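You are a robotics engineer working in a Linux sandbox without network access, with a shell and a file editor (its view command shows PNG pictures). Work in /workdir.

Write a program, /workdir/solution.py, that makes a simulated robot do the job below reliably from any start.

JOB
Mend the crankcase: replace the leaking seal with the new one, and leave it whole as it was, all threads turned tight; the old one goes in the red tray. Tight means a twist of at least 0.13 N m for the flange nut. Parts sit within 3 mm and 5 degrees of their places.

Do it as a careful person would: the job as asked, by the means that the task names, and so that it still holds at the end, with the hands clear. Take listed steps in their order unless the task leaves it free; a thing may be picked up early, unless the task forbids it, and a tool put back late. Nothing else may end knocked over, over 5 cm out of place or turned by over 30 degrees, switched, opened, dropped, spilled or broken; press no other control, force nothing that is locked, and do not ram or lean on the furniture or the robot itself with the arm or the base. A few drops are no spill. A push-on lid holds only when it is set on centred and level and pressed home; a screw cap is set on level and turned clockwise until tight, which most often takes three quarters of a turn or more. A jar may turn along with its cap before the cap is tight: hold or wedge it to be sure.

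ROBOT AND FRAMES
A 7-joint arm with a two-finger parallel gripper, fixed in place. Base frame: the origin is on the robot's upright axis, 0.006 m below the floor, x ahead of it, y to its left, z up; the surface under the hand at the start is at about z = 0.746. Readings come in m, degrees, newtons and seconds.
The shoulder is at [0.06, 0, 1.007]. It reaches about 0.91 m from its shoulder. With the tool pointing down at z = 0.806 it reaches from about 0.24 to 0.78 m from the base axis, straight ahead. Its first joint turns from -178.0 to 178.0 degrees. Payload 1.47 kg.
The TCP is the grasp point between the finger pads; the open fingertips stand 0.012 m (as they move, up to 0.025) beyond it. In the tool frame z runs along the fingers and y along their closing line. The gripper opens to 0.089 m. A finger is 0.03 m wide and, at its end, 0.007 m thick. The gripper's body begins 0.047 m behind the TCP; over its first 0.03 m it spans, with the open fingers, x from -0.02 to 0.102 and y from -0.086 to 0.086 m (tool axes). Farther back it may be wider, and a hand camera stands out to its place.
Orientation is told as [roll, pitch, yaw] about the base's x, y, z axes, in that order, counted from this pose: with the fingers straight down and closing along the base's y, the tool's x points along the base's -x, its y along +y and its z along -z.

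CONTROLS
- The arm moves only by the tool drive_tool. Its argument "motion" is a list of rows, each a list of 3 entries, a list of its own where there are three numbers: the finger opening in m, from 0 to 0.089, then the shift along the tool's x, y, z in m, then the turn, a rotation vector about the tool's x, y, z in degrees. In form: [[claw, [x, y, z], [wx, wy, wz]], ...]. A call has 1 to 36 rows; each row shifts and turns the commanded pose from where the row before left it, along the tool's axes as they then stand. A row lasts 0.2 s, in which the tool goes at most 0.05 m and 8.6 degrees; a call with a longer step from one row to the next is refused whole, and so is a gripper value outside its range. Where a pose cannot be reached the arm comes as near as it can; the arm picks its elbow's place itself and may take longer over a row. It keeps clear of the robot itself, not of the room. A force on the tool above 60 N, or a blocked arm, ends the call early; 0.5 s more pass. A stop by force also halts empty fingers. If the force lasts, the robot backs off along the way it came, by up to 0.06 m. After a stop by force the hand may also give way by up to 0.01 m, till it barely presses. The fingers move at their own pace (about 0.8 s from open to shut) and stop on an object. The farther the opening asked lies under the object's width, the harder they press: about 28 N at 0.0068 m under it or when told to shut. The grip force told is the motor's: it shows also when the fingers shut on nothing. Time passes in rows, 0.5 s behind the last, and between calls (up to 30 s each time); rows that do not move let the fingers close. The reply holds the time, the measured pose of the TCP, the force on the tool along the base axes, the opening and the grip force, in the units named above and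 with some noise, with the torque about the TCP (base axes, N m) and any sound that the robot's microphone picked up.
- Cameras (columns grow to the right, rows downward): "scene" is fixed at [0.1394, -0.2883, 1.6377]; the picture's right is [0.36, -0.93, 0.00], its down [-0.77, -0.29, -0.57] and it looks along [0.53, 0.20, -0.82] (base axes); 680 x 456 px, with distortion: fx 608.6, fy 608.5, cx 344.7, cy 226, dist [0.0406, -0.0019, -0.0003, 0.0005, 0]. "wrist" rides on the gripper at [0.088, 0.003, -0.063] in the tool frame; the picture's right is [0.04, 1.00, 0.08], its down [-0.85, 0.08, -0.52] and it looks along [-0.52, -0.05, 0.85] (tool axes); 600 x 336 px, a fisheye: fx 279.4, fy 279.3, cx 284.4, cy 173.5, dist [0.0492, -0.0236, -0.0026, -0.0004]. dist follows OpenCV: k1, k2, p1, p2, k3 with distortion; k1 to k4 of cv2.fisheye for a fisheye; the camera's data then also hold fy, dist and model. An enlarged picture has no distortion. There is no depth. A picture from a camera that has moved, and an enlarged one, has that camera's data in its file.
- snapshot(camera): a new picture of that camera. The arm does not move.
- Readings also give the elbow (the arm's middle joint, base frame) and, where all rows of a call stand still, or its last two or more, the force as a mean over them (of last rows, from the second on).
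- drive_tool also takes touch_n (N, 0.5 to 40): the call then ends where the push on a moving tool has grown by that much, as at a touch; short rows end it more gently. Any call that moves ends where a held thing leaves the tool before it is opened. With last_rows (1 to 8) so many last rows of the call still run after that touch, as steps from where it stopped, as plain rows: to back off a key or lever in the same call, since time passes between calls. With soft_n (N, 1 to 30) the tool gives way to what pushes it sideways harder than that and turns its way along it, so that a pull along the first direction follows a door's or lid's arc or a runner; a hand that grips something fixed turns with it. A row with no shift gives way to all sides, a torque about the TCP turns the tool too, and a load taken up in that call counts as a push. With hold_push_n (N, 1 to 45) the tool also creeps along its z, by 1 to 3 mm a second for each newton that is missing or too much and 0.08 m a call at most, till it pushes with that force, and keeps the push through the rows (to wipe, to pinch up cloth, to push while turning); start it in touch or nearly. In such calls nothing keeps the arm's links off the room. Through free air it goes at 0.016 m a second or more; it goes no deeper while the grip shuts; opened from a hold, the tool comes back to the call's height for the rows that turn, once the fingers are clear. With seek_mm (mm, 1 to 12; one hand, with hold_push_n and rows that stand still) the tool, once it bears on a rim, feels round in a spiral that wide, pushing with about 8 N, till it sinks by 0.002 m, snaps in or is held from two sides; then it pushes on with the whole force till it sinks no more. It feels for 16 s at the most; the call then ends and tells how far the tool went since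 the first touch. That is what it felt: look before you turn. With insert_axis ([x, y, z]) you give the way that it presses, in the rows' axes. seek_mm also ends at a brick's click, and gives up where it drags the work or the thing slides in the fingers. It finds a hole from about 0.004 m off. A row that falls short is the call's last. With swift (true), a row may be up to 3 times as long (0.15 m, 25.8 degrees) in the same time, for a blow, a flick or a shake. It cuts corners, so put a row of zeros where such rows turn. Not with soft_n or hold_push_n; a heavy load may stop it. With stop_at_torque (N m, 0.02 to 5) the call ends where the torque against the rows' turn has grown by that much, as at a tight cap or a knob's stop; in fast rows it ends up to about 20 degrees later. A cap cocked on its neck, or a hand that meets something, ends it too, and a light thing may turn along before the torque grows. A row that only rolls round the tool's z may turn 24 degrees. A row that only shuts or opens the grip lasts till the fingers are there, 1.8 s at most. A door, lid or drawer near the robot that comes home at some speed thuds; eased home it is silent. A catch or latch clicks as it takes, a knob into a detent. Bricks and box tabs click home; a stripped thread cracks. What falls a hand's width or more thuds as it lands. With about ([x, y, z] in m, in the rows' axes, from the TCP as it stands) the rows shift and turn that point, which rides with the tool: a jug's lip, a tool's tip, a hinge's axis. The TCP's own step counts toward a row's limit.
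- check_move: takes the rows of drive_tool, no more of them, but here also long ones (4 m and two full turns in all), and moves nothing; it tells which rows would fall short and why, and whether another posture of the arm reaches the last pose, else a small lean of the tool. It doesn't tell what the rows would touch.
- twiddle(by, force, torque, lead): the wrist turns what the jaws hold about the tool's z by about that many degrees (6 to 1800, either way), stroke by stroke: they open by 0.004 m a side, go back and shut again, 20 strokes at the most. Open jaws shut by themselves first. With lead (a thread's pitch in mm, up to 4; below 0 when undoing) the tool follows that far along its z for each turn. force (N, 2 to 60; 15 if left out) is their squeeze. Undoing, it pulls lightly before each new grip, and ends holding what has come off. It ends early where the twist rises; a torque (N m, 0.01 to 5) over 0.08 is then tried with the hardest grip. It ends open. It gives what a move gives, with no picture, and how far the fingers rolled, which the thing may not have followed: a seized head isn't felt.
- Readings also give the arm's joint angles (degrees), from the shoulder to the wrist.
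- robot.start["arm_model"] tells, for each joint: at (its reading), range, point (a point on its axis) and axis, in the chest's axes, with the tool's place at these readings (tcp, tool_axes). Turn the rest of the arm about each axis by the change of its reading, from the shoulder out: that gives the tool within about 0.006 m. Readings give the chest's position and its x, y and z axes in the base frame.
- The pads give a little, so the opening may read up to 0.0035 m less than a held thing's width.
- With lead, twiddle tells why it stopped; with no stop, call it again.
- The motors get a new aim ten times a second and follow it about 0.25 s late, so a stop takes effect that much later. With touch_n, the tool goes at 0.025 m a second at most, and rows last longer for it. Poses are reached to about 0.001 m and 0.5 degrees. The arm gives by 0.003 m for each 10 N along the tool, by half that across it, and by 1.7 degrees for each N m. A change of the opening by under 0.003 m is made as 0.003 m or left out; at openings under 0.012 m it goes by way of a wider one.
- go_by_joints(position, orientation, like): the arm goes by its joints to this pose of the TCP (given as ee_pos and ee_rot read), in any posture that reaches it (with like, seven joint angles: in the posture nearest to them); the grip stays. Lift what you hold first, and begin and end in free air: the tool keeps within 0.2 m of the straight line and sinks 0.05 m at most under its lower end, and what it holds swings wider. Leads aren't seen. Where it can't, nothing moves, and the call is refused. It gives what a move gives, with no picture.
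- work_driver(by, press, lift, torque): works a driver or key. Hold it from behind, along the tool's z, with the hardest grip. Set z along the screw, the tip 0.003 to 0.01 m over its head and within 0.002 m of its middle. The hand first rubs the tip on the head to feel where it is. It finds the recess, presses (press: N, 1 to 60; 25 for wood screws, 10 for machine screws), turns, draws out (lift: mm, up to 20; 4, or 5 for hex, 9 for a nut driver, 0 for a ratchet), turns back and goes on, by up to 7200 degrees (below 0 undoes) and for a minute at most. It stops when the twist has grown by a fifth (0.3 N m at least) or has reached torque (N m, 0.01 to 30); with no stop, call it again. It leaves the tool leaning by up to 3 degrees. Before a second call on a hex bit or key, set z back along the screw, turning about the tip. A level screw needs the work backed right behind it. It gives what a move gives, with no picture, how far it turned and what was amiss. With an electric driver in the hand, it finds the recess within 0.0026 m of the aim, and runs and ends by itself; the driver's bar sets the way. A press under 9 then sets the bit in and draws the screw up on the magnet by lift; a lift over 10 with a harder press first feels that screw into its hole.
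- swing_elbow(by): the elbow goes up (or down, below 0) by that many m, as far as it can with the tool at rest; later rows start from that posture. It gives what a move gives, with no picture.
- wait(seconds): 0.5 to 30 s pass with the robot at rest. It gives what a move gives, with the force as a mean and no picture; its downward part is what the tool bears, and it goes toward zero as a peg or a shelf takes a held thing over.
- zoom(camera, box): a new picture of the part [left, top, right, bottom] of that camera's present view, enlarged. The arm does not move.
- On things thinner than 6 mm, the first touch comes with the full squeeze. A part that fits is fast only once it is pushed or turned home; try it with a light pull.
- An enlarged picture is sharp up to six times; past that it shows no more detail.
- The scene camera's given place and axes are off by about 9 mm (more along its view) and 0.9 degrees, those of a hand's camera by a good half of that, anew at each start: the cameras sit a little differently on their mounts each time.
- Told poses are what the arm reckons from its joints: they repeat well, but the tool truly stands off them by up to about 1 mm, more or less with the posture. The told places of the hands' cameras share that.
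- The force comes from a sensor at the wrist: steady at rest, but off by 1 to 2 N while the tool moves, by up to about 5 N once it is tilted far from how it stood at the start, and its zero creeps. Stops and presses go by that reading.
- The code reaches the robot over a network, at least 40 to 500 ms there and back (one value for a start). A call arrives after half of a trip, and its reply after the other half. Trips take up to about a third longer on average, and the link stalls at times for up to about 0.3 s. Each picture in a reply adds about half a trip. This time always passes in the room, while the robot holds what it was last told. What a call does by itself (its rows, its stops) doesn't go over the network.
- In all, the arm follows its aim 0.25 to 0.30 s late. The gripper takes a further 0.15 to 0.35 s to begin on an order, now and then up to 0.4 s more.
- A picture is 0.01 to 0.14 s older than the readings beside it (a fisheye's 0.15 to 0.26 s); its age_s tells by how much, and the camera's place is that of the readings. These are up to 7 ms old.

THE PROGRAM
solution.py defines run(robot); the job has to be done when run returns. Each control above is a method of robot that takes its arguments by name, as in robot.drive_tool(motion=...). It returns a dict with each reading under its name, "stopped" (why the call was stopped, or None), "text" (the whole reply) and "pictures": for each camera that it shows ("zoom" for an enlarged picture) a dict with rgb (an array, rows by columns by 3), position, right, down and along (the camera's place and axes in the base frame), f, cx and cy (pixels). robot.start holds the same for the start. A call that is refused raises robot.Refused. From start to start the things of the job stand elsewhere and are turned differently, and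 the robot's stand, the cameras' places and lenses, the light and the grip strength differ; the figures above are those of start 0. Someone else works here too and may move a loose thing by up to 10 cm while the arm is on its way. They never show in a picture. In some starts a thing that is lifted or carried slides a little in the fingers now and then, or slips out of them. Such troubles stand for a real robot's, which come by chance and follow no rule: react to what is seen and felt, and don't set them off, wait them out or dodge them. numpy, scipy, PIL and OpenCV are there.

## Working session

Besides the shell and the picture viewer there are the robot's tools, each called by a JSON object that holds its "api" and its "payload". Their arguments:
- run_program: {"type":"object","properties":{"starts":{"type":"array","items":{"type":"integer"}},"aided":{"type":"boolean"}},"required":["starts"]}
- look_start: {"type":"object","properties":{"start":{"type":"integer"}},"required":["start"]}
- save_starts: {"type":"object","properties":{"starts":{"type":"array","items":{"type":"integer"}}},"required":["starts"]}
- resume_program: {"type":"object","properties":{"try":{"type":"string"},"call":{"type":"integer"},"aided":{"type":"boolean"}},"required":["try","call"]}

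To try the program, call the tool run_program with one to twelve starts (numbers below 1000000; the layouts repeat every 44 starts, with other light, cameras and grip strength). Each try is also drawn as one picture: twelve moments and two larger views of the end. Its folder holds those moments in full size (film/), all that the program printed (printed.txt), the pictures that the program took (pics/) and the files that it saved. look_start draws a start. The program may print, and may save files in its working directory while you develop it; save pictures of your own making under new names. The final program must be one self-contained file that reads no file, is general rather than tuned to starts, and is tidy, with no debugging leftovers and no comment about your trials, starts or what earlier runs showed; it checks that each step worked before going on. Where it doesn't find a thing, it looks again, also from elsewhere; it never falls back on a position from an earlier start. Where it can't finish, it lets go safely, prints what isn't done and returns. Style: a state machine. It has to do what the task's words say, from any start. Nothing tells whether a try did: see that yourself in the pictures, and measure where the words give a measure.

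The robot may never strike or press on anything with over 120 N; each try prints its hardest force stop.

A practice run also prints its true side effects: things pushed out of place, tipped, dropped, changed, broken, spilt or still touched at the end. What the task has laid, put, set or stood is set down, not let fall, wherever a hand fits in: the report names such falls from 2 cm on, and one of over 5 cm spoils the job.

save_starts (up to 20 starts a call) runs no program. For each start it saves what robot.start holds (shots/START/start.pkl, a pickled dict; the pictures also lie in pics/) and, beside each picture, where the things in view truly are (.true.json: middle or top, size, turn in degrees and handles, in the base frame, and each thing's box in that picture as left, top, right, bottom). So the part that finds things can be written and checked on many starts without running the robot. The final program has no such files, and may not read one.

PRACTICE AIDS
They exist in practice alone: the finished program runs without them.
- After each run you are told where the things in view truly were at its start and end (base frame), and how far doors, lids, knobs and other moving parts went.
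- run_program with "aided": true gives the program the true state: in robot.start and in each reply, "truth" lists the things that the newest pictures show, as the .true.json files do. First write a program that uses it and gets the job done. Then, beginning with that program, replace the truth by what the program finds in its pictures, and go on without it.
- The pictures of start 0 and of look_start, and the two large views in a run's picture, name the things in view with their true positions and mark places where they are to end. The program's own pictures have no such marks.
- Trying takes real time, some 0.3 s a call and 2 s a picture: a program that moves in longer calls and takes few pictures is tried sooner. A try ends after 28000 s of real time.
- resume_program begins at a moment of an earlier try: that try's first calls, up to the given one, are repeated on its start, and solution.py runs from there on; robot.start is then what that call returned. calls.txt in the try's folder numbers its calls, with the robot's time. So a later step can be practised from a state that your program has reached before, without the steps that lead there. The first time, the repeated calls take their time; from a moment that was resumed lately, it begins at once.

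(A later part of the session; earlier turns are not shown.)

```bash
cd /workdir && cat src/35_models.py src/40_spot.py src/65_match.py
```

```text
# ---------------------------------------------------------------- the parts, at their nominal size

STUD_CIRCLE = 88.5 * MM
STUD_BEARINGS = (0, 120, 240)
STUD = 3.8 * MM, 100.9 * MM          # radius, and height of the top over the table
SHAFT = 10.4 * MM, 135 * MM
THREAD_LEAD = 1.25 * MM
SHORTEST_THREAD = 5.5 * MM
FIRM_SQUEEZE, LIGHT_SQUEEZE = 8 * MM, 2.5 * MM
LABEL_HEIGHT, PUMP_TOP = 176.2 * MM, 177.2 * MM
TRAY_FLOOR, TRAY_RIM, PLATE_TOP = 4 * MM, 21 * MM, 12 * MM
PLATE = np.array([[-87, -102], [106, 131]]) * MM
LEAFLET_WIDTH, LEAFLET_DEPTH, LEAFLET_HEIGHT = 0.41, 0.145, 0.25
BRASS_MARKS = [heading(a) * STUD_CIRCLE + UP * 0.097 for a in STUD_BEARINGS] + [
    np.array([-0.031, 0, 0.163]), np.array([-0.083, 0, 0.03])]
# Tints are weights of the colour channels.
BRASS, BLUE, RED, PALE, DARK = np.array([(0, 1, 1), (0, -1, 0), (0, 0.5, -1), (1, -1, 0), (-1, 0, 0)], np.float32)
# Bulks are upright cylinders (x, y, radius, top) that enclose a thing.
CASTING_BULK = np.array([(0, 0, 80, 68), (0, 0, 25, 78), (0, 0, 11, 135), (50, 87, 45, 66), (-83, 0, 12, 42)]
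                        + [(*heading(a)[:2] * 88.5, r, top) for a in STUD_BEARINGS
                           for r, top in ((15, 73), (4, 101))]) * MM


@dataclass(eq=False)
class Kind:
    name: str
    outline: Outline
    bulk: np.ndarray
    seat: float                      # height of its underside over the table when fitted
    post: tuple                      # what it is slid over
    pinch: np.ndarray                # the point between the finger pads
    width: float                     # across the pinch
    bite: float                      # how far the fingertips go past the pinch
    tint: np.ndarray                 # how it stands out from the table
    gap: float = 12 * MM             # how much wider the fingers open
    squeeze: float = FIRM_SQUEEZE    # how much narrower they shut
    period: float = 0.0              # the turn after which it looks the same; 0 if round
    sides: tuple = tuple(range(0, 360, 15))    # where the camera may point while it is gripped
    soft: bool = False               # whether it squashes when it is not on its post
    tipping: tuple = ()              # if it has fallen over: the lean to grip it at, and the turn onto its next face


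def label_edges(z):
    return polygon([(6.8, 16.15, z), (-6.8, 16.15, z), (-6.8, -16.15, z), (6.8, -16.15, z)], 14)


def pump_outline():
    """The label, and the two feet that the camera sees from the side at which the pump is gripped."""
    curves = label_edges(103.2)
    for angle in (0, 240):
        foot = heading(angle)[:2] * STUD_CIRCLE / MM
        curves += [ring(4.4, 10.7, centre=foot, count=20),
                   ring(10.5, 10, centre=foot, arc=(angle - 90, angle + 90), count=16)]
    return Outline(curves, np.array([(0, 0, 27, 20, 70), (0, 0, 21, 70, 102)]) * MM)


def seal_kind(name, tint, squeeze):
    outline = Outline([ring(19.25, 13.5, count=72), ring(14.3, 13.5), ring(13.25, 13.5)])
    return Kind(name, outline, np.array([(0, 0, 19.3, 13.5)]) * MM, 73.5 * MM, SHAFT,
                UP * 9.5 * MM, 38.7 * MM, 3.7 * MM, tint, 13 * MM, squeeze, soft=True)


def placed(curves, pose):
    return Outline([(pose.outer(points), along @ pose.R.T, facing @ pose.R.T) for points, along, facing in curves])


def fallen_nut(rest, top, period, sides):
    """A nut that has come to the pose `rest`; it is pinched across its flange."""
    corners = [heading(angle) * 7.25 for angle in range(30, 391, 60)]
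    curves = [ring(8, 0, "bottom"), ring(4.7, 0, "bottom", count=24), ring(8, 0, "side"), ring(8, 1.6, "side"),
              ring(4.08, 10.6, count=24)]
    for a, b in zip(corners, corners[1:]):
        flat = heading(bearing(a + b))
        curves += [line(a + UP * 10.6, b + UP * 10.6, 6, facing) for facing in (flat, UP)]
        curves += [line(corner + UP * 3, corner + UP * 10.6, 6, flat) for corner in (a, b)]
    return replace(NUT, outline=placed(curves, rest), bulk=np.array([(0, 0, 8.1, top)]) * MM, width=16 * MM,
                   pinch=rest.outer(UP * 0.8 * MM), bite=4 * MM, period=period, sides=sides, tipping=(-12, 66))


def fallen_rings(kind, waist, underside, flip=(-24, 90)):
    """A round part on its rim, and upside down. It is widest above `waist`; `underside` lists (radius, z)."""
    radius, height = kind.bulk[0, 2:] / MM
    curves = [(kind.outline.points, kind.outline.tangents, kind.outline.facing)]
    curves += [ring(*edge, "bottom") for edge in underside] + [ring(radius, z, "side") for z in (waist, height - 0.5)]
    flanks = [line((0, y, waist), (0, y, height), 10, (-1, 0, 0)) for y in (-radius, radius)]
    on_rim = Pose(np.array([-(waist + height) / 2, 0, radius]) * MM, turn([0, 90, 0]))
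    discs = np.array([(0, side * (radius - height / 2), height / 2, 2 * radius) for side in (-1, 0, 1)]) * MM
    return [replace(kind, outline=placed(curves + flanks, on_rim), bulk=discs, pinch=UP * radius * MM,
                    period=360, sides=(0, 180), tipping=(-12, 66)),
            replace(kind, outline=placed(curves, Pose(UP * height * MM, turn([0, 180, 0]))),
                    pinch=kind.pinch - UP * waist * MM, tipping=flip)]


LABEL = Outline(label_edges(0))
LEAFLET = Outline([line((145 * up, 0, 250 * up), (145 * up, 410, 250 * up), 16) for up in (0, 0.46, 0.9, 1)]
                  + [line((0, y, 0), (145, y, 250), 10) for y in (0, 107, 205, 303, 410)])
NUT = Kind("nut", Outline(polygon([heading(a) * 7.25 + UP * 10.6 for a in range(0, 360, 60)], 8)
                          + [ring(4.08, 10.6), ring(8.0, 0, "side")]),
           np.array([(0, 0, 8.1, 10.6)]) * MM, 91.2 * MM, STUD, UP * 6.3 * MM, 12.7 * MM, 3 * MM, BRASS,
           gap=9 * MM, squeeze=14 * MM, period=60, sides=tuple(range(0, 360, 60)))
SPACER = Kind("spacer", Outline([ring(9.55, 7.3, count=60), ring(4.95, 7.6, count=36),
                                 ring(4.25, 6.8, count=36), ring(9.55, 0.4, "side")]),
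              np.array([(0, 0, 9.5, 7.5)]) * MM, 83.7 * MM, STUD, UP * 3.8 * MM, 19 * MM, 2.2 * MM, PALE)
PUMP = Kind("pump", pump_outline(),
            np.array([(0, 0, 38, 104), (-32, 0, 16, 102)]
                     + [(*heading(a)[:2] * out, 14, top) for a in STUD_BEARINGS
                        for out, top in ((45, 45), (66, 28), (88.5, 11))]) * MM,
            73 * MM, SHAFT, np.array([-13, 0, 94]) * MM, 64 * MM, 5.5 * MM, PALE,
            gap=25 * MM, squeeze=13 * MM, period=360, sides=(-90,))
SHIELD = Kind("splash shield", Outline([ring(27.05, 24, count=72), ring(11.05, 24), ring(27, 0, "side", count=72)]),
              np.array([(0, 0, 27.2, 24)]) * MM, 67.3 * MM, SHAFT, UP * 15 * MM, 54.5 * MM, 6 * MM, PALE, 16 * MM)
OLD_SEAL = seal_kind("leaking seal", DARK, FIRM_SQUEEZE)
NEW_SEAL = seal_kind("new seal", BLUE, LIGHT_SQUEEZE)
SEAL_UNDERSIDE = [(19.25, 4), (16, 0), (10.7, 0)]
FALLEN = {NUT: [fallen_nut(Pose(np.array([-5, 0, 8]) * MM, turn([0, tilt, 0]) @ turn(UP * roll)), 16, 360, (0, 180))
                for tilt, roll in ((102, 0), (97, 15), (93, 30), (97, 45))]
          + [fallen_nut(Pose(UP * 10.6 * MM, turn([0, 180, 0])), 10.6, 60, NUT.sides)],
          SPACER: fallen_rings(SPACER, 0.4, [(9.55, 0.2), (4.95, 0), (4.25, 0.7)])[:1],
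          PUMP: [],
          SHIELD: fallen_rings(SHIELD, 0, [(27.25, 0), (24.4, 0), (11.15, 21.5)]),
          OLD_SEAL: fallen_rings(OLD_SEAL, 4, SEAL_UNDERSIDE, flip=()),
          NEW_SEAL: fallen_rings(NEW_SEAL, 4, SEAL_UNDERSIDE)}

# ---------------------------------------------------------------- spotting things from afar

CELL = 3 * MM
PLAN = np.stack(np.meshgrid(np.arange(-0.45, 1.0, CELL), np.arange(-0.95, 0.95, CELL), [0.0],
                            indexing="ij"), -1)[:, :, 0]


def plan_cell(point):
    cell = np.round((np.asarray(point) - PLAN[0, 0])[..., :2] / CELL).astype(int)
    return tuple(np.moveaxis(np.clip(cell, 0, np.array(PLAN.shape[:2]) - 1), -1, 0))


def from_above(view, z):
    """The picture's colour channels laid on the plan at height z, and which cells it shows."""
    points = PLAN + UP * z
    return sample(view.channels(0.8), view.project(points)), view.shows(points)


def local_mean(values, shown, size):
    blurred = [cv2.GaussianBlur(v.astype(np.float32), (0, 0), size / CELL) for v in (values * shown, shown)]
    return blurred[0] / np.maximum(blurred[1], 1e-3)


def spot_crankcase(view, table):
    """Poses that put the crankcase's brass marks round a grey body, each with its score (up to 1)."""
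    layers = {}
    for z in {mark[2] for mark in BRASS_MARKS}:
        colours, shown = from_above(view, table + z)
        yellow = colours @ BRASS
        spots = local_mean(yellow, shown, 4 * MM) - local_mean(yellow, shown, 13 * MM)
        spots = 0.7 * ndimage.maximum_filter(spots * shown, 3) + 0.3 * ndimage.maximum_filter(spots * shown, 5)
        layers[z] = np.tanh(spots / 0.2)
    colours, shown = from_above(view, table + 0.06)
    yellow = colours @ BRASS
    grey = np.tanh((local_mean(yellow, shown, 0.09) - local_mean(yellow, shown, 0.04)) / 0.06) * shown
    rated = []
    for yaw in range(-180, 180, 3):
        score = 2 * grey
        for mark in BRASS_MARKS:
            score += np.roll(layers[mark[2]], -np.round(turn(UP * yaw) @ mark / CELL).astype(int)[:2], (0, 1))
        cell = np.unravel_index(score.argmax(), score.shape)
        rated.append((score[cell] / (2 + len(BRASS_MARKS)), upright(at_height(PLAN[cell], table), yaw)))
    return rated


def peaks(values, least, apart, count=3):
    """The plan's points with the highest values, each with its value."""
    tops = (values == ndimage.maximum_filter(values, int(apart / CELL))) & (values > least)
    return sorted(zip(values[tops], PLAN[tops]), key=lambda peak: -peak[0])[:count]


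def spot_patches(view, z, tint, size, least):
    """Places at height z with a patch of that tint and size, each with its strength."""
    colours, shown = from_above(view, z)
    patch = local_mean(colours @ tint, shown, size) - local_mean(colours @ tint, shown, 4 * size)
    return peaks(patch * shown, least, 6 * size, 8)


def spot_trays(view, table):
    """Poses and sizes of the red patches that have a tray's shape, the reddest first."""
    colours, shown = from_above(view, table + 0.7 * TRAY_RIM)
    red = colours @ RED
    inside, around = local_mean(red, shown, 0.015), local_mean(red, shown, 0.2)
    for _, point in peaks((inside - around) * shown, 0.18, 0.15):
        cell = plan_cell(point)
        patches, _ = ndimage.label(ndimage.binary_fill_holes(shown & (red > (inside[cell] + around[cell]) / 2)))
        cells = PLAN[patches == patches[cell]][:, :2]
        middle, sides, angle = cv2.minAreaRect(cells.astype(np.float32))
        if 0.065 < min(sides) < 0.125 and 0.09 < max(sides) < 0.16:
            yield upright([*middle, table], angle), np.array(sides)


def spot_leaflet(view, case):
    """The pose of the leaflet's lower right corner, looked for round the crankcase, and its score."""
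    guesses = [case @ upright([0.2, 0, 0], yaw) for yaw in range(-24, 25, 4)]
    pose = search(view, LEAFLET, guesses, grid(0.3, 8 * MM), 8 * MM)[0]
    return agreement(view, LEAFLET, pose, 3.0)[0], pose


def spot_bare_table(views, case):
    """The cells of the plan that some picture shows as plain, in one sheet with the crankcase's surroundings."""
    plain = np.zeros(PLAN.shape[:2], bool)
    for view in views:
        colours, shown = from_above(view, case.p[2])
        shown = ndimage.binary_erosion(shown, iterations=3)
        contrast = np.linalg.norm([ndimage.gaussian_gradient_magnitude(colours[..., i], 1) for i in range(3)], axis=0)
        smooth = shown & (ndimage.maximum_filter(contrast, 5) < max(0.035, 3.5 * np.median(contrast[shown])))
        sheets, _ = ndimage.label(smooth)
        beside = smooth & (abs(box_distance(case.inner(PLAN), *PLATE) - 0.03) < 0.015)
        plain |= (np.bincount(sheets[beside], minlength=sheets.max() + 1) > 200)[sheets]
    return plain


# ---------------------------------------------------------------- recognising a part from close by

SURE_FIT, GOOD_FIT, FAIR_FIT = 0.78, 0.55, 0.42    # a fair one does where the fingers feel the part as well


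def turned(pose, angles):
    return [pose @ upright(STILL, angle) for angle in angles]


def yaws(part, step, most=180):
    """Turns either way that shift the part's rim by `step` each, as far as it looks different."""
    pitch = np.degrees(step / part.radius)
    count = round(min(most, part.kind.period / 2) / pitch)
    return np.arange(-count, count + 1) * pitch


def rated_matches(view, part, guess, reach):
    """Scores and poses of the part within `reach` of the guess and as high as the guess."""
    outline, period = part.outline_in(view, guess), part.kind.period
    angles = yaws(part, 1.5 * MM, 6 if part.kind is PUMP else 180)
    step = max(0.5 * MM, reach / (15 if part.kind.tipping else 25))
    return [refine(view, outline, pose, [3, 3, 0, 0, 0, 10 * bool(period)])
            for pose in search(view, outline, turned(guess, angles), grid(reach, step), step)]


def match(view, part, guess, reach, least=GOOD_FIT):
    """The part's pose near the guess, or None if it is not there."""
    return best(rated_matches(view, part, guess, reach), least)


def rated_leaning(view, part, guess, reach):
    """Scores and poses of a round part that leans or lies on something, a little higher than the guess."""
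    if part.kind.period:
        return []
    outline, rated = part.outline_in(view, guess), []
    for rise in (0, 10 * MM):
        guesses = [Pose(guess.p + UP * (rise + part.radius * np.sin(np.radians(np.linalg.norm(tilt)))),
                        turn(tilt) @ guess.R) for tilt in grid(40, 12)]
        rated += [refine(view, outline, pose, [3, 3, 3, 6, 6, 0])
                  for pose in search(view, outline, guesses, grid(reach, MM), MM)]
    return [(score - 0.1, pose) for score, pose in rated]


def match_lying(view, part, guess, reach, least=GOOD_FIT):
    """The pose of a loose part near a guess on the ground, or None; it takes the shape in which it is seen."""
    rated = []
    for rate, shape in product((rated_matches, rated_leaning), part.shapes):
        part.lie_as(shape)
        rated += [(score, (shape, pose)) for score, pose in rate(view, part, guess, reach)]
        if best(rated, SURE_FIT):
            break
    shape, pose = best(rated, least) or (part.proper, None)
    part.lie_as(shape)
    return pose


def match_on_post(view, part):
    """The part's pose anywhere along its post, where a seal may hang tilted, or None."""
    period = part.kind.period
    rises = np.arange(-MM, part.post_top - part.seat.p[2] + MM, 0.5 * MM)
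    shifts = (rises[:, None, None] * UP + grid(0.5 * MM, 0.5 * MM)).reshape(-1, 3)
    level = turned(part.seat, yaws(part, 1.5 * MM, 0 if part.kind is PUMP else 180))
    tilted = [part.seat @ Pose(STILL, turn(heading(angle) * 8)) for angle in range(0, 360, 60)]
    rated = []
    for guesses, play in [(level, 0)] + [(tilted, 5)] * part.kind.soft:
        for guess in search(view, part.outline, guesses, shifts, 0.5 * MM):
            score, pose = refine(view, part.outline_in(view, guess), guess, [1, 1, 0, play, play, 10 * bool(period)])
            rated.append((score - 0.01 * play, pose))
    if part.kind.soft and not best(rated, SURE_FIT):
        rated += rated_leaning(view, part, part.seat.at(part.post_top - 0.02), 6 * MM)
    return best(rated, GOOD_FIT)


def match_anywhere(view, part, places, step):
    """Scores and poses of the things that look like the part, standing at any of the places."""
    guesses = turned(upright(places[0]), yaws(part, 2 * step))
    rated = [refine(view, part.outline, pose, [3, 3, 0, 0, 0, 10 * bool(part.kind.period)], reaches=(5, 3, 2))
             for pose in search(view, part.outline, guesses, places - places[0], step, 12)]
    return [(score, pose) for score, pose in rated
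            if pose is best((pair for pair in rated if flat_distance(pair[1].p, pose.p) < 0.01), 0.45)]


def match_held(view, part):
    """How the part lies in the fingers, or None if it is not seen there.

    One view does not tell the distance well, so a slide is taken to have gone along the fingers.
    """
    axes, guess = view.tool.R, view.tool @ part.hold
    pinch, outline, guesses = Pose(guess.outer(part.pinch), axes), part.outline_in(view, guess), []
    for reach in (1, 10):
        swings = np.linspace(-2.5 * reach, 2.5 * reach, 2 * reach + 1) * min(1, 0.04 / part.height)
        swung = [pinch @ Pose(STILL, turn([0, swing, 0])) @ pinch.inverse() @ guess for swing in swings]
        guesses += search(view, outline, swung, grid(reach * MM, 0.8 * MM, [axes[:, 2], axes[:, 0]]), 0.8 * MM)
    slack = [2, 0.3, 2, 0.3, 5, 0.5 * bool(part.kind.period)]
    pose = best((refine(view, outline, pose, slack, axes) for pose in guesses), FAIR_FIT)
    if not pose:
        return None
    ray = pose.outer(part.pinch) - view.pose.p
    return view.tool.inverse() @ pose.shifted(-ray * pinch.inner(pose.outer(part.pinch))[0] / (ray @ axes[:, 0]))


def match_label(view, guess, reach, angles=(0,)):
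    """The pose of the pump's label near a rough guess, or None."""
    ray = guess.p - view.pose.p
    ray /= np.linalg.norm(ray)
    shifts = grid(reach, 1.3 * MM)
    guesses = [pose for depth in (-24, -12, 0, 12, 24)
               for pose in search(view, LABEL, turned(guess.shifted(ray * depth * MM), angles), shifts, 1.3 * MM)]
    return best((refine(view, LABEL, pose, [5, 5, 10, 0, 0, 5], reaches=(12, 8, 5, 3)) for pose in guesses), 0.85)
```

```bash
cd /workdir && cat src/50_arm.py src/60_bench.py
```

```text
# ---------------------------------------------------------------- the arm and its cameras

STILL = [0.0, 0.0, 0.0]


class Trouble(Exception):
    """A step did not go as it should."""


class Arm:
    """Drives the arm, and keeps its latest readings and the pose it was last told to take."""

    def __init__(self, robot):
        self.robot = robot
        self.heard = ""
        self.read(robot.start)
        self.aim, self.claw = self.pose, min(self.width, WIDEST)

    def read(self, reply):
        axes = Rotation.from_euler("xyz", reply["ee_rot"], degrees=True).as_matrix()
        self.pose = Pose(reply["ee_pos"], axes @ FINGERS_DOWN)
        self.force = np.array(reply["contact_force"])
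        self.twist = reply["ft_torque"][2]
        self.width, self.grip_force = reply["width"], reply["gripper_force"]
        self.swivel = reply["joint angles"][2]
        self.heard += str(reply.get("heard") or "")
        return reply.get("stopped")

    def drive(self, rows, **stops):
        """Run the rows; returns why they were cut short, or None."""
        for first in range(0, len(rows), 36):
            stopped = self.read(self.robot.drive_tool(motion=rows[first:first + 36], **stops))
            if stopped and "left the tool" in stopped:
                self.aim = self.pose
                raise Trouble("the part slipped out of the fingers")
            if stopped:
                return stopped
        return None

    def follow(self, poses, **stops):
        steps = [a.inverse() @ b for a, b in zip([self.aim] + poses, poses)]
        stopped = self.drive([[self.claw, step.p.round(7).tolist(), turn_vector(step.R).round(5).tolist()]
                              for step in steps], **stops)
        self.aim = poses[-1]
        return stopped

    def move(self, *goals):
        """Go through free air by way of the goals and come to rest; what is left over trims the next move."""
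        poses, goals = [], [reachable(goal) for goal in goals]
        for start, goal in zip((self.aim, *goals), goals):
            sinking = start.p[2] - goal.p[2] > flat_distance(start.p, goal.p)
            poses += way(start, goal, 0.018 if sinking else 0.04) + [goal]
        stopped = self.follow(poses + [goals[-1]])
        if stopped or np.linalg.norm(self.pose.p - self.aim.p) > 0.008:
            self.aim = self.pose
            raise Trouble(f"the arm did not get there ({stopped or 'out of reach'})")
        self.aim = blend(self.aim, self.pose, 0.4)

    def align(self, goal):
        """Go to the goal, and again while the readings show the hand to be off it."""
        goal = reachable(goal)
        for _ in range(3):
            self.move(goal)
            if flat_distance(self.pose.p, goal.p) < 0.55 * MM and abs(wrap(self.pose.yaw - goal.yaw)) < 0.25:
                break

    def feel(self, goal, force, step=2 * MM):
        """Go slowly up or down to the goal; returns True if the push grew by `force` on the way."""
        start, goal = self.aim, reachable(goal)
        stopped = self.follow(way(start, goal, step, eased=False), touch_n=force)
        if stopped:
            self.aim = blend(start, goal, np.clip((self.pose.p - start.p)[2] / (goal.p - start.p)[2], 0, 1))
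        return bool(stopped)

    def wiggle(self, goal):
        """Creep to the goal, turning to and fro about the tool's axis."""
        poses = [blend(self.aim, goal, row / 36) @ upright(STILL, 16 * np.sin(row * np.pi / 6)) for row in range(1, 37)]
        if self.follow(poses, touch_n=15):
            self.aim = self.pose

    def seek(self):
        """Feel round with the held part for the way over the tip it bears on, and let it down from there."""
        self.drive([[self.claw, STILL, STILL]] * 3, hold_push_n=8, seek_mm=5)
        self.aim = self.pose

    def unfold(self, goal):
        """Go to the goal by the joints, into the posture with the elbow up."""
        angles = Rotation.from_matrix(goal.R @ FINGERS_DOWN).as_euler("xyz", degrees=True)
        stopped = self.read(self.robot.go_by_joints(
            position=goal.p.tolist(), orientation=angles.tolist(),
            like=[outward(goal.p), 20, 0, 100, 0, 80, outward(goal.p) - wrist_angles(goal)[1]]))
        self.aim = self.pose if stopped else goal
        if stopped:
            raise Trouble(f"the arm did not get there ({stopped})")
        self.move(goal)

    def grip(self, width):
        self.claw = float(np.clip(width, 0, WIDEST))
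        self.drive([[self.claw, STILL, STILL]] * 2)

    def roll(self, angle, step=20, **stops):
        """Turn clockwise about the tool's axis; returns True if a stop ended it."""
        count = int(np.ceil(abs(angle) / step)) or 1
        stopped = self.drive([[self.claw, STILL, [0, 0, angle / count]]] * count, **stops)
        if stopped:
            angle = wrap(self.aim.yaw - self.pose.yaw)
        self.aim = self.aim @ Pose(STILL, turn(UP * angle))
        return bool(stopped)

    def strokes(self, angle, opening, climbs):
        """For each climb: open, swing back rising by it, shut as before and turn clockwise by `angle`.

        Returns True if it ended early because the thing has become hard to turn.
        """
        slack, shut, opened = self.twist, [self.claw, STILL, STILL], [opening, STILL, STILL]
        back, ahead = [0, 0, -angle / 3], [0, 0, angle / 3]
        for first in range(0, len(climbs), 3):
            rows = []
            for climb in climbs[first:first + 3]:
                rise = (UP * climb @ self.aim.R).tolist()
                rows += [opened, [opening, rise, back], [opening, STILL, back], [opening, STILL, back], opened]
                rows += [shut] + [[self.claw, STILL, ahead]] * 3 + [shut]
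                self.aim = self.aim.shifted(UP * climb)
            stopped = self.drive(rows)
            if stopped:
                self.aim = self.pose
                raise Trouble(f"turning was cut short ({stopped})")
            if (self.twist - slack) * np.sign(angle) > 0.07:
                return True
        return False


class Eyes:
    """Takes pictures, and keeps how the hand's camera truly sits on the hand."""

    def __init__(self, robot, arm):
        self.robot, self.arm = robot, arm
        self.lens = robot.snapshot(camera="wrist")["pictures"]["wrist"]
        self.mount = self.told_mount = arm.pose.inverse() @ told_pose(self.lens)

    def from_hand(self, picture):
        tool = told_pose(picture) @ self.told_mount.inverse()
        return View(picture, tool @ self.mount, tool, self.arm.width)

    def overhead(self, place, side, lean=20):
        """The tool pose that brings the camera to the place; at the usual lean it looks about straight down."""
        axes = hand_axes(side, lean)
        return Pose(place - axes @ self.mount.p, axes)

    def scene(self):
        return View(self.robot.snapshot(camera="scene")["pictures"]["scene"])

    def wide(self):
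        return self.from_hand(self.robot.snapshot(camera="wrist")["pictures"]["wrist"])

    def close_up(self, points, margin):
        """An enlarged picture of the points and a margin round them."""
        view = View(self.lens, self.arm.pose @ self.mount)
        size = np.array(view.rgb.shape[1::-1])
        pixels = view.project(points)
        half = np.ptp(pixels, axis=0).max() / 2 + margin / MM * view.pixels_per_mm(points.mean(0))
        half = np.clip(half, 50, size[1] / 2)
        middle = np.clip((pixels.min(0) + pixels.max(0)) / 2, half, size - half)
        box = np.concatenate([middle - half, middle + half]).round(1).tolist()
        return self.from_hand(self.robot.zoom(camera="wrist", box=box)["pictures"]["zoom"])

    def calibrate(self, sightings, case, top):
        """Fit the camera's mount and the crankcase's pose and scale together; returns the latter two.

        A sighting is (view, point as seen, that point on the nominal crankcase); `top` is the
        height at which the pump's top was felt.
        """
        rays = np.array([view.pose.inner(seen) for view, seen, _ in sightings])
        rays /= np.linalg.norm(rays, axis=1, keepdims=True)
        doubts = np.array([6, 6, 6, 0.4, 0.4, 0.4, 30, 30, 2, 4])

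        def unpack(values):
            scale = 1 + values[9] / 100
            pose = case.nudged(np.array([*values[6:8], 0, 0, 0, values[8]]))
            return self.told_mount.nudged(values[:6]), pose.at(top - PUMP_TOP * scale), scale

        def misses(values):
            mount, pose, scale = unpack(values)
            points = [(view.tool @ mount).inner(pose.outer(point * scale)) for view, _, point in sightings]
            return np.concatenate([np.cross(points, rays).ravel() / (0.2 * MM), values / doubts])

        fit = least_squares(misses, np.zeros(10))
        if np.abs(fit.fun).max() > 6:
            raise Trouble("the views of the crankcase do not agree")
        self.mount, case, scale = unpack(fit.x)
        return case, scale


# ---------------------------------------------------------------- what is known of the bench

class Part:
    """One loose part: where it belongs, where it was last seen, and how it lies in the hand."""

    def __init__(self, kind, case, scale, stud=None):
        self.proper, self.shapes, self.scale, self.name = kind, [kind] + FALLEN[kind], scale, kind.name
        self.tallest = max(shape.bulk[:, 3].max() for shape in self.shapes) * scale
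        self.lie_as(kind)
        place = np.zeros(3) if stud is None else heading(stud) * STUD_CIRCLE
        self.seat = case @ upright((place + UP * kind.seat) * scale, stud or 0)
        self.side = self.seat.yaw + kind.sides[0]
        self.post_top = case.p[2] + kind.post[1] * scale
        posts = [(np.zeros(3), SHAFT)] + [(heading(angle) * STUD_CIRCLE, STUD) for angle in STUD_BEARINGS]
        self.posts = [(case.outer((foot + UP * top) * scale), radius * scale + 0.2 * MM)
                      for foot, (radius, top) in posts]
        self.pose = self.seat
        self.hold = None
        self.fast = True                 # whether it sits home in the crankcase
        self.laid = False                # whether the hand has set it down in the tray
        self.thread = 0.0                # how far a nut has been screwed up from its seat

    def lie_as(self, kind):
        """Take the shape of that kind: the part's proper one, or one that it has when fallen over."""
        self.kind = kind
        self.outline, self.bulk = kind.outline.scaled(self.scale), kind.bulk * self.scale
        self.width, self.pinch = kind.width * self.scale, kind.pinch * self.scale
        self.opening = min(WIDEST, self.width + kind.gap)
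        self.height = self.bulk[:, 3].max()
        self.radius = (np.hypot(self.bulk[:, 0], self.bulk[:, 1]) + self.bulk[:, 2]).max()

    def on_post(self, pose=None):
        pose = pose or self.pose
        return flat_distance(pose.p, self.seat.p) < 5 * MM and pose.p[2] < self.post_top + 2.5 * MM

    @property
    def squeeze(self):
        loose = np.linalg.norm(self.pose.p - self.seat.p) > 8 * MM
        return LIGHT_SQUEEZE if self.kind.soft and loose else self.kind.squeeze

    @property
    def slant(self):
        """By how many degrees the fingers that hold it lean toward the camera's side when it is level."""
        return np.degrees(np.arcsin(self.hold.R[0, 2]))

    def outline_in(self, view, pose):
        """Its outline as the fingers squash it, with the shaft and the studs that hide some of it."""
        outline, posts = self.outline, list(self.outline.posts)
        if self.on_post(pose):
            posts += [(*pose.inner(tip)[:2], radius, 0, pose.inner(tip)[2]) for tip, radius in self.posts]
        squash = min(1, view.width / self.width) if self.kind.soft else 1
        return Outline([(outline.points * [1, squash, 1], outline.tangents, outline.facing)], posts)

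    def surface(self):
        """Points round its bulk, in its own frame."""
        return np.array([heading(angle) * radius + (x, y, z) for x, y, radius, top in self.bulk
                         for z in (0, top) for angle in range(0, 360, 30)])

    def grasp(self, side, lean=0.0, floor=-np.inf):
        """The tool pose that pinches it with the camera toward `side`, the fingertips clear of `floor`."""
        axes = hand_axes(side, lean)
        pinch = self.pose.outer(self.pinch)
        slope = axes[2, 0]
        aside = np.clip(-20 * MM * slope, -8 * MM, 8 * MM)
        if self.kind.tipping and lean < 0 and self.radius < 15 * MM:
            aside = -5 * MM
        room = pinch[2] - floor - 1.2 * MM - 15 * MM * abs(slope) - aside * slope
        bite = min(self.kind.bite, room / -axes[2, 2])
        return Pose(pinch - axes @ [aside, 0, tip_reach(self.width) - bite], axes)


class Bench:
    """The crankcase and what stands round it; tells where the hand and the parts have room."""

    def __init__(self, case, scale):
        self.case, self.scale, self.table = case, scale, case.p[2]
        self.nuts, self.spacers = ([Part(kind, case, scale, stud) for stud in STUD_BEARINGS] for kind in (NUT, SPACER))
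        self.pump, self.shield, self.old_seal, self.new_seal = (
            Part(kind, case, scale) for kind in (PUMP, SHIELD, OLD_SEAL, NEW_SEAL))
        self.new_seal.pose, self.new_seal.fast = None, False
        self.parts = [*self.nuts, *self.spacers, self.pump, self.shield, self.old_seal, self.new_seal]
        self.leaflet = self.tray = self.tray_size = None
        self.bare = np.ones(PLAN.shape[:2], bool)

    def standing(self, without=None):
        return [part for part in self.parts if part.pose and not part.hold and part is not without]

    def in_tray(self, points, margin=0.0):
        return box_distance(self.tray.inner(points), -self.tray_size / 2, self.tray_size / 2) < -margin

    def ground(self, points):
        """The points let down on the table, the tray's floor or the crankcase's plate."""
        tops = PLATE_TOP * self.scale * (box_distance(self.case.inner(points), *PLATE * self.scale) < 0)
        if self.tray:
            tops = np.maximum(tops, TRAY_FLOOR * self.in_tray(points))
        return points + (self.table + tops - points[..., 2])[..., None] * UP

    def bulk_heights(self, points, margin, without):
        """How high the leaflet, the casting and the parts stand within `margin` of each point; 0 if none does."""
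        tops = np.zeros(points.shape[:-1])
        if self.leaflet:
            local = self.leaflet.inner(points)
            slope = np.clip((local[..., 0] + 2 * margin) / LEAFLET_DEPTH, 0, 1) * LEAFLET_HEIGHT
            near = box_distance(local, np.zeros(2), np.array([2 * LEAFLET_DEPTH, LEAFLET_WIDTH])) < 2 * margin
            tops = (self.table + slope) * near
        bulks = [(self.case, CASTING_BULK * self.scale)] + [(part.pose, part.bulk) for part in self.standing(without)]
        for pose, bulk in bulks:
            for x, y, radius, top in bulk:
                ends = pose.outer([[x, y, 0], [x, y, top]])
                tilted = np.sin(np.radians(pose.tilt))
                near = np.linalg.norm((points - ends.mean(0))[..., :2], axis=-1) < radius + margin + tilted * top / 2
                tops = np.maximum(tops, near * (ends[:, 2].max() + tilted * radius))
        return tops

    def heights(self, points, margin, without=None):
        """How high all known things stand within `margin` of each point."""
        tops = PLATE_TOP * self.scale * (box_distance(self.case.inner(points), *PLATE * self.scale) < margin)
        if self.tray:
            outside = box_distance(self.tray.inner(points), -self.tray_size / 2, self.tray_size / 2)
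            tops = np.maximum(tops, TRAY_RIM * (abs(outside + 2 * MM) < margin + 2 * MM))
        return np.maximum(self.table + tops, self.bulk_heights(points, margin, without))

    def vacant(self, points, margin, without):
        """Which points are within the arm's range and not taken up by anything else."""
        out = np.linalg.norm((points - SHOULDER)[..., :2], axis=-1)
        return (out > 0.22) & (out < 0.86) & (self.bulk_heights(points, margin, without) == 0)

    def clearance(self, points, margin, without=None):
        return float((points[..., 2] - self.heights(points, margin, without)).min())

    def raised(self, tool, width, without=None):
        """The tool pose, raised if need be till the hand is clear of everything."""
        return tool.shifted(UP * max(0, 8 * MM - self.clearance(tool.outer(hand_points(width)), 6 * MM, without)))

    def roomiest(self, choices, part):
        """Of (cost, tool pose) pairs, the pose in reach that is cheapest and leaves the hand most room."""
        hand, rated = hand_points(part.opening), []
        for cost, tool in choices:
            if in_reach(tool):
                points = tool.outer(hand)
                low = points[(points[:, 2] < self.table + 0.03)]
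                cost += abs(wrist_angles(tool)[1] - outward(tool.p)) / 180
                cost += 3 * (~self.bare[plan_cell(low)]).sum() / (len(low) + 1)
                for margin, penalty in ((0.5 * MM, 50), (3 * MM, 6), (7 * MM, 2), (15 * MM, 1)):
                    overlap = -self.clearance(points, margin, part)
                    cost += penalty * (1 + overlap / 0.02) * (overlap > 0)
                rated.append((cost, tool))
        if not rated:
            raise Trouble(f"the {part.name} or its place is out of reach")
        return min(rated, key=lambda pair: pair[0])[1]

    def grasp(self, part):
        """The tool pose that takes the part; a seal that is a little tilted on the shaft is pinched level."""
        if part.on_post() and part.pose.tilt < 14:
            if part.kind.soft and part.pose.tilt > 3:
                return part.grasp(part.side + wrap(bearing(part.pose.R[:, 2]) + 90 - part.side, 180))
            period = part.kind.period
            turned = wrap(part.pose.yaw + part.kind.sides[0] - part.side, period) if period else 0
            return part.grasp(part.side + turned)
        floor = part.pose.outer(part.surface())[:, 2].min()
        wanted, choices = part.kind.tipping[0] if part.kind.tipping else 0, []
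        for side, lean in product(part.kind.sides, range(min(wanted, -12), 37, 12)):
            tool = part.grasp(part.pose.yaw + side, lean, floor)
            slant, skew = np.degrees(np.arcsin(part.pose.R[:, 2] @ tool.R[:, :2]))
            cost = 4 * (abs(slant - wanted) > 6) + abs(slant) / 30 + abs(skew) / 2 + 2 * max(0, -25 - slant)
            choices.append((cost + bool(side), tool))
        return self.roomiest(choices, part)

    def free_spot(self, part):
        """A spot of bare table in easy reach, with room round it for the part and the hand."""
        near = toward(part.seat.p, 0.42, 0.42, 0)
        room = ndimage.distance_transform_edt(self.bare) * CELL + 0.01
        room = np.minimum(room, box_distance(self.case.inner(PLAN), *PLATE * self.scale) - 0.01)
        for other in self.standing(part):
            place = self.free_spot(other) if other is self.pump and other.on_post() else other.pose.p
            extra = 0.02 * (PUMP in (other.kind, part.kind))
            room = np.minimum(room, np.linalg.norm((PLAN - place)[..., :2], axis=-1) - other.radius - extra)
        if self.tray:
            room = np.minimum(room, box_distance(self.tray.inner(PLAN), -self.tray_size / 2, self.tray_size / 2))
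        out = np.linalg.norm((PLAN - SHOULDER)[..., :2], axis=-1)
        cost = np.linalg.norm((PLAN - near)[..., :2], axis=-1) + 20 * np.maximum(0, part.radius + 0.045 - room)
        cost += 10 * np.maximum(0, abs(out - 0.48) - 0.14)
        cost += 10 * np.maximum(0, 0.3 + part.radius - PLAN @ self.case.R[:, 0])
        cell = np.unravel_index(cost.argmin(), cost.shape)
        if room[cell] < part.radius + 0.015:
            raise Trouble(f"there is no room on the bench for the {part.name}")
        return at_height(PLAN[cell], self.table)
```

```bash
cd /workdir && sed -n 1,330p src/80_repair.py
```

```text
# ---------------------------------------------------------------- the job

TABLE_GUESS = 0.746
STROKE = 60
STROKE_LEAD = THREAD_LEAD * STROKE / 360
TIGHT, WELL_TIGHT, TIGHTEN_TO = 0.15, 0.17, 0.19
HARDEST_PUSH = 50
DETOUR = np.array([(90, -140, 140), (-120, -150, 100)]) * MM
MOST_TROUBLES, MOST_STATES = 8, 60       # in one step of the plan


class State(Enum):
    FIND_CRANKCASE = auto()
    MEASURE = auto()
    SURVEY = auto()
    NEXT_STEP = auto()
    LOCATE = auto()
    SEARCH = auto()
    GRIP = auto()
    UNSCREW = auto()
    LIFT = auto()
    PARK = auto()
    DISCARD = auto()
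    FIT = auto()
    PRESS = auto()
    SCREW = auto()
    RECOVER = auto()
    GIVE_UP = auto()
    WITHDRAW = auto()
    DONE = auto()


class Repair:
    """The state machine. Each state is the method of its name and returns the next state.

    A step of the plan takes one part to its goal. LOCATE looks at that part before and after
    everything that is done to it, and picks the next state from where it is seen to be.
    """

    def __init__(self, robot):
        self.robot = robot
        self.arm = Arm(robot)
        self.eyes = Eyes(robot, self.arm)
        self.state = State.FIND_CRANKCASE
        self.label = self.bench = self.part = self.goal = None
        self.plan, self.troubles = [], []
        self.visited = []

    def run(self):
        while self.state is not State.DONE:
            self.state = self.step()

    def step(self):
        self.visited.append(self.state)
        try:
            return getattr(self, self.state.name.lower())()
        except (Trouble, self.robot.Refused, ValueError, cv2.error) as trouble:
            self.troubles.append(str(trouble))
            return {State.GIVE_UP: State.WITHDRAW, State.WITHDRAW: State.DONE}.get(self.state, State.RECOVER)

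    # ------------------------------------------------------------ getting to know the bench

    def find_crankcase(self):
        """Spot it from where the hand is, else from other places over the bench; confirm it by its label."""
        arm, eyes = self.arm, self.eyes
        for angle in (None, 0, -45, -90, 45):
            if angle is not None:
                arm.unfold(Pose(SHOULDER + heading(angle) * 0.4, hand_axes(angle + 150)).at(TABLE_GUESS + 0.37))
            for rough in filter(None, [best(spot_crankcase(view, TABLE_GUESS), 0.62)
                                       for view in (eyes.wide(), eyes.scene())]):
                label = rough.shifted(UP * LABEL_HEIGHT)
                tool = eyes.overhead(label.outer([0.02, 0, 0.2]), label.yaw)
                if in_reach(tool):
                    arm.unfold(tool)
                    view = eyes.close_up(label.outer(LABEL.points), 0.07)
                    self.label = match_label(view, label, 0.07, range(-10, 11, 5))
                    if self.label:
                        return State.MEASURE
        raise Trouble("the crankcase was not found")

    def measure(self):
        """Look at the label and the nuts from several sides and feel the pump's top, to calibrate on them."""
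        arm, eyes = self.arm, self.eyes
        label, sightings = self.label.at(TABLE_GUESS + LABEL_HEIGHT), []
        arm.claw = 0.0
        for side, place in ((0, (-35, 45, 95)), (0, (-35, -45, 95)), (-120, (-15, 0, 72)), (120, (-15, 0, 72)),
                            (0, (-15, 0, 72))):
            facing = label @ upright(STILL, side)
            arm.move(Pose(facing.outer(np.array(place) * MM), hand_axes(facing.yaw)))
            view = eyes.close_up(self.label.outer(LABEL.points), 0.022)
            seen = match_label(view, self.label, 0.028)
            if not seen:
                raise Trouble("the pump's label was not seen")
            sightings.append((view, seen.p, UP * LABEL_HEIGHT))
        arm.move(Pose(np.mean([seen for _, seen, _ in sightings[2:]], 0), arm.aim.R).at(label.p[2] + 0.05))
        if not arm.feel(arm.aim.shifted(-UP * 0.07), 4):
            raise Trouble("the pump's top was not felt")
        top = arm.pose.p[2] - tip_reach(arm.width)
        arm.move(arm.aim.shifted(UP * 0.02))

        self.bench = Bench(*eyes.calibrate(sightings, label, top))
        for nut in sorted(self.bench.nuts, key=lambda nut: wrap(nut.side - label.yaw)):
            crown = self.bench.case.inner(nut.seat.p + UP * nut.height) / nut.scale
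            for way_round in (1, -1):
                self.travel(self.above(nut.grasp(self.stroke_end(nut, way_round)), nut).shifted(UP * 0.01), nut.opening)
                view = eyes.close_up(nut.seat.outer(nut.outline.points), 8 * MM)
                seen = match(view, nut, nut.seat, 8 * MM)
                if not seen:
                    raise Trouble("one of the nuts was not seen")
                sightings.append((view, seen.p + UP * nut.height, crown))
        self.bench = Bench(*eyes.calibrate(sightings, label, top))
        return State.SURVEY

    def survey(self):
        """Look round from above for the leaflet, the tray, the new seal and bare table; make the plan."""
        bench = self.bench
        views = list(self.look_round(bench.case.p))
        bench.bare = spot_bare_table(views, bench.case)
        bench.leaflet = best((spot_leaflet(view, bench.case) for view in views), 0.3)
        for view in views:
            self.note_tray(view)
        blue = best((strength - flat_distance(point, bench.case.p), point)
                    for view in views for strength, point in spot_patches(view, bench.table + 0.01, BLUE, 0.01, 0.25))
        bench.new_seal.pose = upright(bench.ground(bench.free_spot(bench.new_seal) if blue is None else blue))
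        covers = [*bench.nuts, *bench.spacers, bench.pump, bench.shield]
        self.plan = [(part, State.PARK) for part in covers] + [(bench.old_seal, State.DISCARD)]
        self.plan += [(part, State.FIT) for part in (bench.new_seal, *covers[::-1])]
        return State.NEXT_STEP

    def look_round(self, point):
        """Wide pictures from above the point, to its sides."""
        place = toward(point, 0.35, 0.53, self.bench.table + 0.39)
        for side, lean in ((-90, 0), (0, 20), (90, 0)):
            self.travel(self.eyes.overhead(place, outward(place) + side, lean), WIDEST)
            yield self.eyes.wide()

    def note_tray(self, view):
        """Take the tray's place from the picture if it shows one near the crankcase."""
        for pose, size in spot_trays(view, self.bench.table):
            if flat_distance(pose.p, self.bench.case.p) < 0.5:
                self.bench.tray, self.bench.tray_size = pose, size
                return True
        return False

    # ------------------------------------------------------------ moving about and looking

    def travel(self, goal, opening=None):
        """Go up, over everything on the way, and down to the goal."""
        arm, bench = self.arm, self.bench
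        if abs(arm.swivel) > (90 if self.holding() else 40):
            self.raise_elbow(goal)
        load = [hand_points(arm.width), hand_points(opening or arm.width)]
        load = np.concatenate(load + [part.hold.outer(part.surface()) for part in bench.parts if part.hold])
        direct = np.array([pose.outer(load) for pose in way(arm.aim, goal, 0.01, eased=False)])
        if np.linalg.norm((direct[-1] - arm.aim.outer(load))[:, :2], axis=1).max() < 0.02:
            z = max(arm.aim.p[2], goal.p[2])
        else:
            swept = np.array([pose.outer(load) for pose in way(arm.aim.at(0), goal.at(0), 0.01, eased=False)])
            z = max(0.015 - bench.clearance(swept, 0.012), bench.table + 0.06 - swept[..., 2].min())
        corners = [pose.at(z) for pose in (arm.aim, goal) if pose.p[2] < z - MM]
        arm.claw = opening or arm.claw
        arm.move(*corners, goal)

    def raise_elbow(self, goal):
        """Rise, and go high over the goal in such a way that the elbow, which has wandered aside, comes back up."""
        place = toward(goal.p, 0.4, 0.6, self.bench.table + 0.33)
        self.arm.move(self.arm.aim.at(place[2]))
        self.arm.unfold(Pose(place, hand_axes(wrist_angles(goal)[1])))

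    def carry(self, goal):
        """Travel with the held part; to or from the stud behind the pump, go round the crankcase, not over it."""
        case = self.bench.case
        leaving, arriving = (flat_distance(pose.p, self.bench.nuts[0].seat.p) < 0.02 for pose in (self.arm.aim, goal))
        if leaving != arriving:
            for corner in DETOUR if leaving else DETOUR[::-1]:
                self.travel(Pose(case.outer(corner), hand_axes(case.yaw)))
        self.travel(goal)

    def above(self, tool, part):
        """The tool pose raised till the hand is clear of the part on any face, its post and what stands round it."""
        zs = part.pose.outer(part.surface())[:, 2]
        top = max(zs.max() + 0.025, zs.min() + part.tallest + 0.008)
        if part.on_post():
            top = max(zs.max(), part.post_top) + 0.012
        tool = tool.shifted(UP * (top - tool.outer(hand_points(part.opening))[:, 2].min()))
        return tool if part.on_post() else self.bench.raised(tool, part.opening, part)

    def look_at(self, part):
        """Go above where the part is thought to be, ready to grip; returns its pose as seen, or None."""
        if part.kind.soft and part.on_post() and part.pose.p[2] > part.seat.p[2] + 6 * MM:
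            return self.look_along_post(part)
        reach = 4 * MM if part.on_post() else 15 * MM
        self.travel(self.above(self.bench.grasp(part), part), part.opening)
        view = self.eyes.close_up(part.pose.outer(part.outline.points), reach)
        if part.on_post():
            return match(view, part, part.pose, reach)
        return match_lying(view, part, upright(self.bench.ground(part.pose.p), part.pose.yaw), reach)

    def look_along_post(self, part):
        """Go above the part's post; returns the part's pose if it is anywhere on it, or None."""
        self.travel(Pose(part.seat.p, hand_axes(part.side)).at(part.post_top + part.height + 0.04), part.opening)
        view = self.eyes.close_up(part.seat.outer(part.surface()), part.post_top - part.seat.p[2])
        return match_on_post(view, part)

    def look_down(self, part, middle):
        """Look from above at the bench round a point; yields likely poses of the part, each in its shape."""
        bench, step = self.bench, 3 * MM if part.proper is PUMP else 1.5 * MM
        places = bench.ground(middle + grid(0.115, step))
        places = places[bench.vacant(places, 0, part)]
        eye = at_height(middle, bench.table + 0.26 + part.height)
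        tools = [self.eyes.overhead(eye - heading(outward(eye)) * back, outward(eye) + side, lean)
                 for back, side, lean in ((0, 0, 20), (0, 140, 20), (0.1, 0, 40), (0.2, 0, 55))]
        tools = [tool for tool in tools if in_reach(tool)]
        if not tools or len(places) < 100:
            return
        self.travel(bench.raised(tools[0], WIDEST), WIDEST)
        view = self.eyes.close_up(places, part.radius)
        patches = spot_patches(view, bench.table + part.height, part.kind.tint, part.radius / 2, 0.2)
        for score, pose in sorted(match_anywhere(view, part, places, step), key=lambda lead: -lead[0])[:3]:
            yield from turned(pose, (0, 120, -120) if score > 0.65 and not part.proper.period else (0,))
        for _, point in patches if part.proper is not PUMP else []:
            if bench.vacant(point, 5 * MM, part) and flat_distance(point, middle) < 0.13:
                yield from filter(None, [match_lying(view, part, upright(bench.ground(point)), 0.012, FAIR_FIT)])

    def look_in_hand(self):
        """See how the held part lies in the fingers; returns how far it has slid."""
        part = self.part
        points = part.hold.outer(part.outline.points)
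        seen = match_held(self.eyes.close_up(self.arm.pose.outer(points), 7 * MM), part)
        if not seen:
            if self.arm.grip_force < 0.8:
                self.let_go()
            raise Trouble(f"the {part.name} is no longer seen in the fingers")
        slide = np.linalg.norm(seen.outer(part.outline.points) - points, axis=1).mean()
        if slide > 0.9 * MM or part.kind is PUMP:
            part.hold = seen
        return slide

    def holding(self):
        """Whether the fingers are still kept apart by the part they took."""
        return bool(self.part and self.part.hold) and self.arm.width > self.arm.claw + 0.15 * self.part.squeeze

    def let_go(self, room=None):
        """Open the fingers, note where the part is left, and rise clear of it."""
        arm, part = self.arm, self.part
        if part.hold:
            pose, part.hold = arm.pose @ part.hold, None
            part.pose = upright(pose.p if part.on_post(pose) else self.bench.ground(pose.p), pose.yaw)
        arm.grip(part.width + room if room else part.opening)
        arm.move(arm.aim.at(max(arm.aim.p[2], self.above(arm.aim, part).p[2])))

    # ------------------------------------------------------------ choosing what to do

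    def next_step(self):
        self.troubles, self.visited = [], []
        if not self.plan:
            print("Done: the new seal is in, the crankcase is whole and tight, the old seal is in the tray.")
            return State.WITHDRAW
        self.part, self.goal = self.plan.pop(0)
        return State.LOCATE

    def locate(self):
        part = self.part
        if len(self.visited) > MOST_STATES:
            self.troubles.append(f"the {part.name} does not stay where it is put")
            return State.GIVE_UP
        seen = self.look_at(part)
        if not seen:
            return State.SEARCH
        moved = flat_distance(seen.p, part.pose.p) + 0.02 * np.linalg.norm(seen.R[:, 2] - part.pose.R[:, 2])
        part.pose = seen
        if moved > 4 * MM:
            return State.LOCATE
        if self.goal is State.FIT and part.on_post():
            off = np.linalg.norm(seen.p - part.seat.p)
            if part.kind is NUT and not part.fast:
                return State.SCREW
            if part.kind is NEW_SEAL and not part.fast and off < 6 * MM:
                return State.PRESS
            if off < 2 * MM and seen.tilt < 3:
                return State.NEXT_STEP
        if self.goal is State.PARK and not part.on_post() and not part.kind.tipping:
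            return State.NEXT_STEP
        if self.goal is State.DISCARD and part.laid:
            self.arm.move(self.arm.aim.at(self.bench.table + 0.16))
            if self.note_tray(self.eyes.wide()) and self.bench.in_tray(part.pose.p, 0.012):
                return State.NEXT_STEP
        return State.GRIP

    def search(self):
        """Look for a part that is not where it was left: along its post, then from above in wider circles."""
        part, lost = self.part, self.part.pose.p
        part.lie_as(part.proper)
        seen = flat_distance(lost, part.seat.p) < 0.03 and self.look_along_post(part)
        if seen:
            part.pose = seen
            return State.LOCATE
        for offset in sorted(grid(0.33, 0.16), key=np.linalg.norm):
            for lead in self.look_down(part, lost + offset):
                part.pose = lead
                seen = self.look_at(part)
                if seen:
                    part.pose = seen
                    return State.LOCATE
        self.troubles.append(f"the {part.name} was not found where the hand can take it")
        return State.GIVE_UP

    # ------------------------------------------------------------ taking a part

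    def close_on(self, part):
        """Go down round the part from above it and shut the fingers."""
        arm, grasp = self.arm, self.bench.grasp(part)
        self.travel(self.above(grasp, part), part.opening)
        if arm.feel(grasp, 7, 5 * MM):
            if arm.pose.p[2] > grasp.p[2] + MM:
                raise Trouble(f"the fingers met something on the way to the {part.name}")
            arm.move(arm.aim.shifted(UP * MM))
        arm.grip(part.width - part.squeeze)
        if not -3.5 * MM < arm.width - part.width < 2 * MM:
            raise Trouble(f"the fingers did not shut on the {part.name}")

    def grip(self):
        arm, part = self.arm, self.part
        self.close_on(part)
        side = wrist_angles(arm.aim)[1]
        swing = np.degrees(np.arcsin(part.pose.R[:, 2] @ heading(side)))
        guess = upright(part.pose.p, side) @ Pose(STILL, turn([0, swing, 0]) @ turn(-UP * part.kind.sides[0]))
        view = self.eyes.close_up(guess.outer(part.outline.points), 6 * MM)
        seen = match(view, part, guess, 3 * MM, FAIR_FIT)
        if not seen:
```

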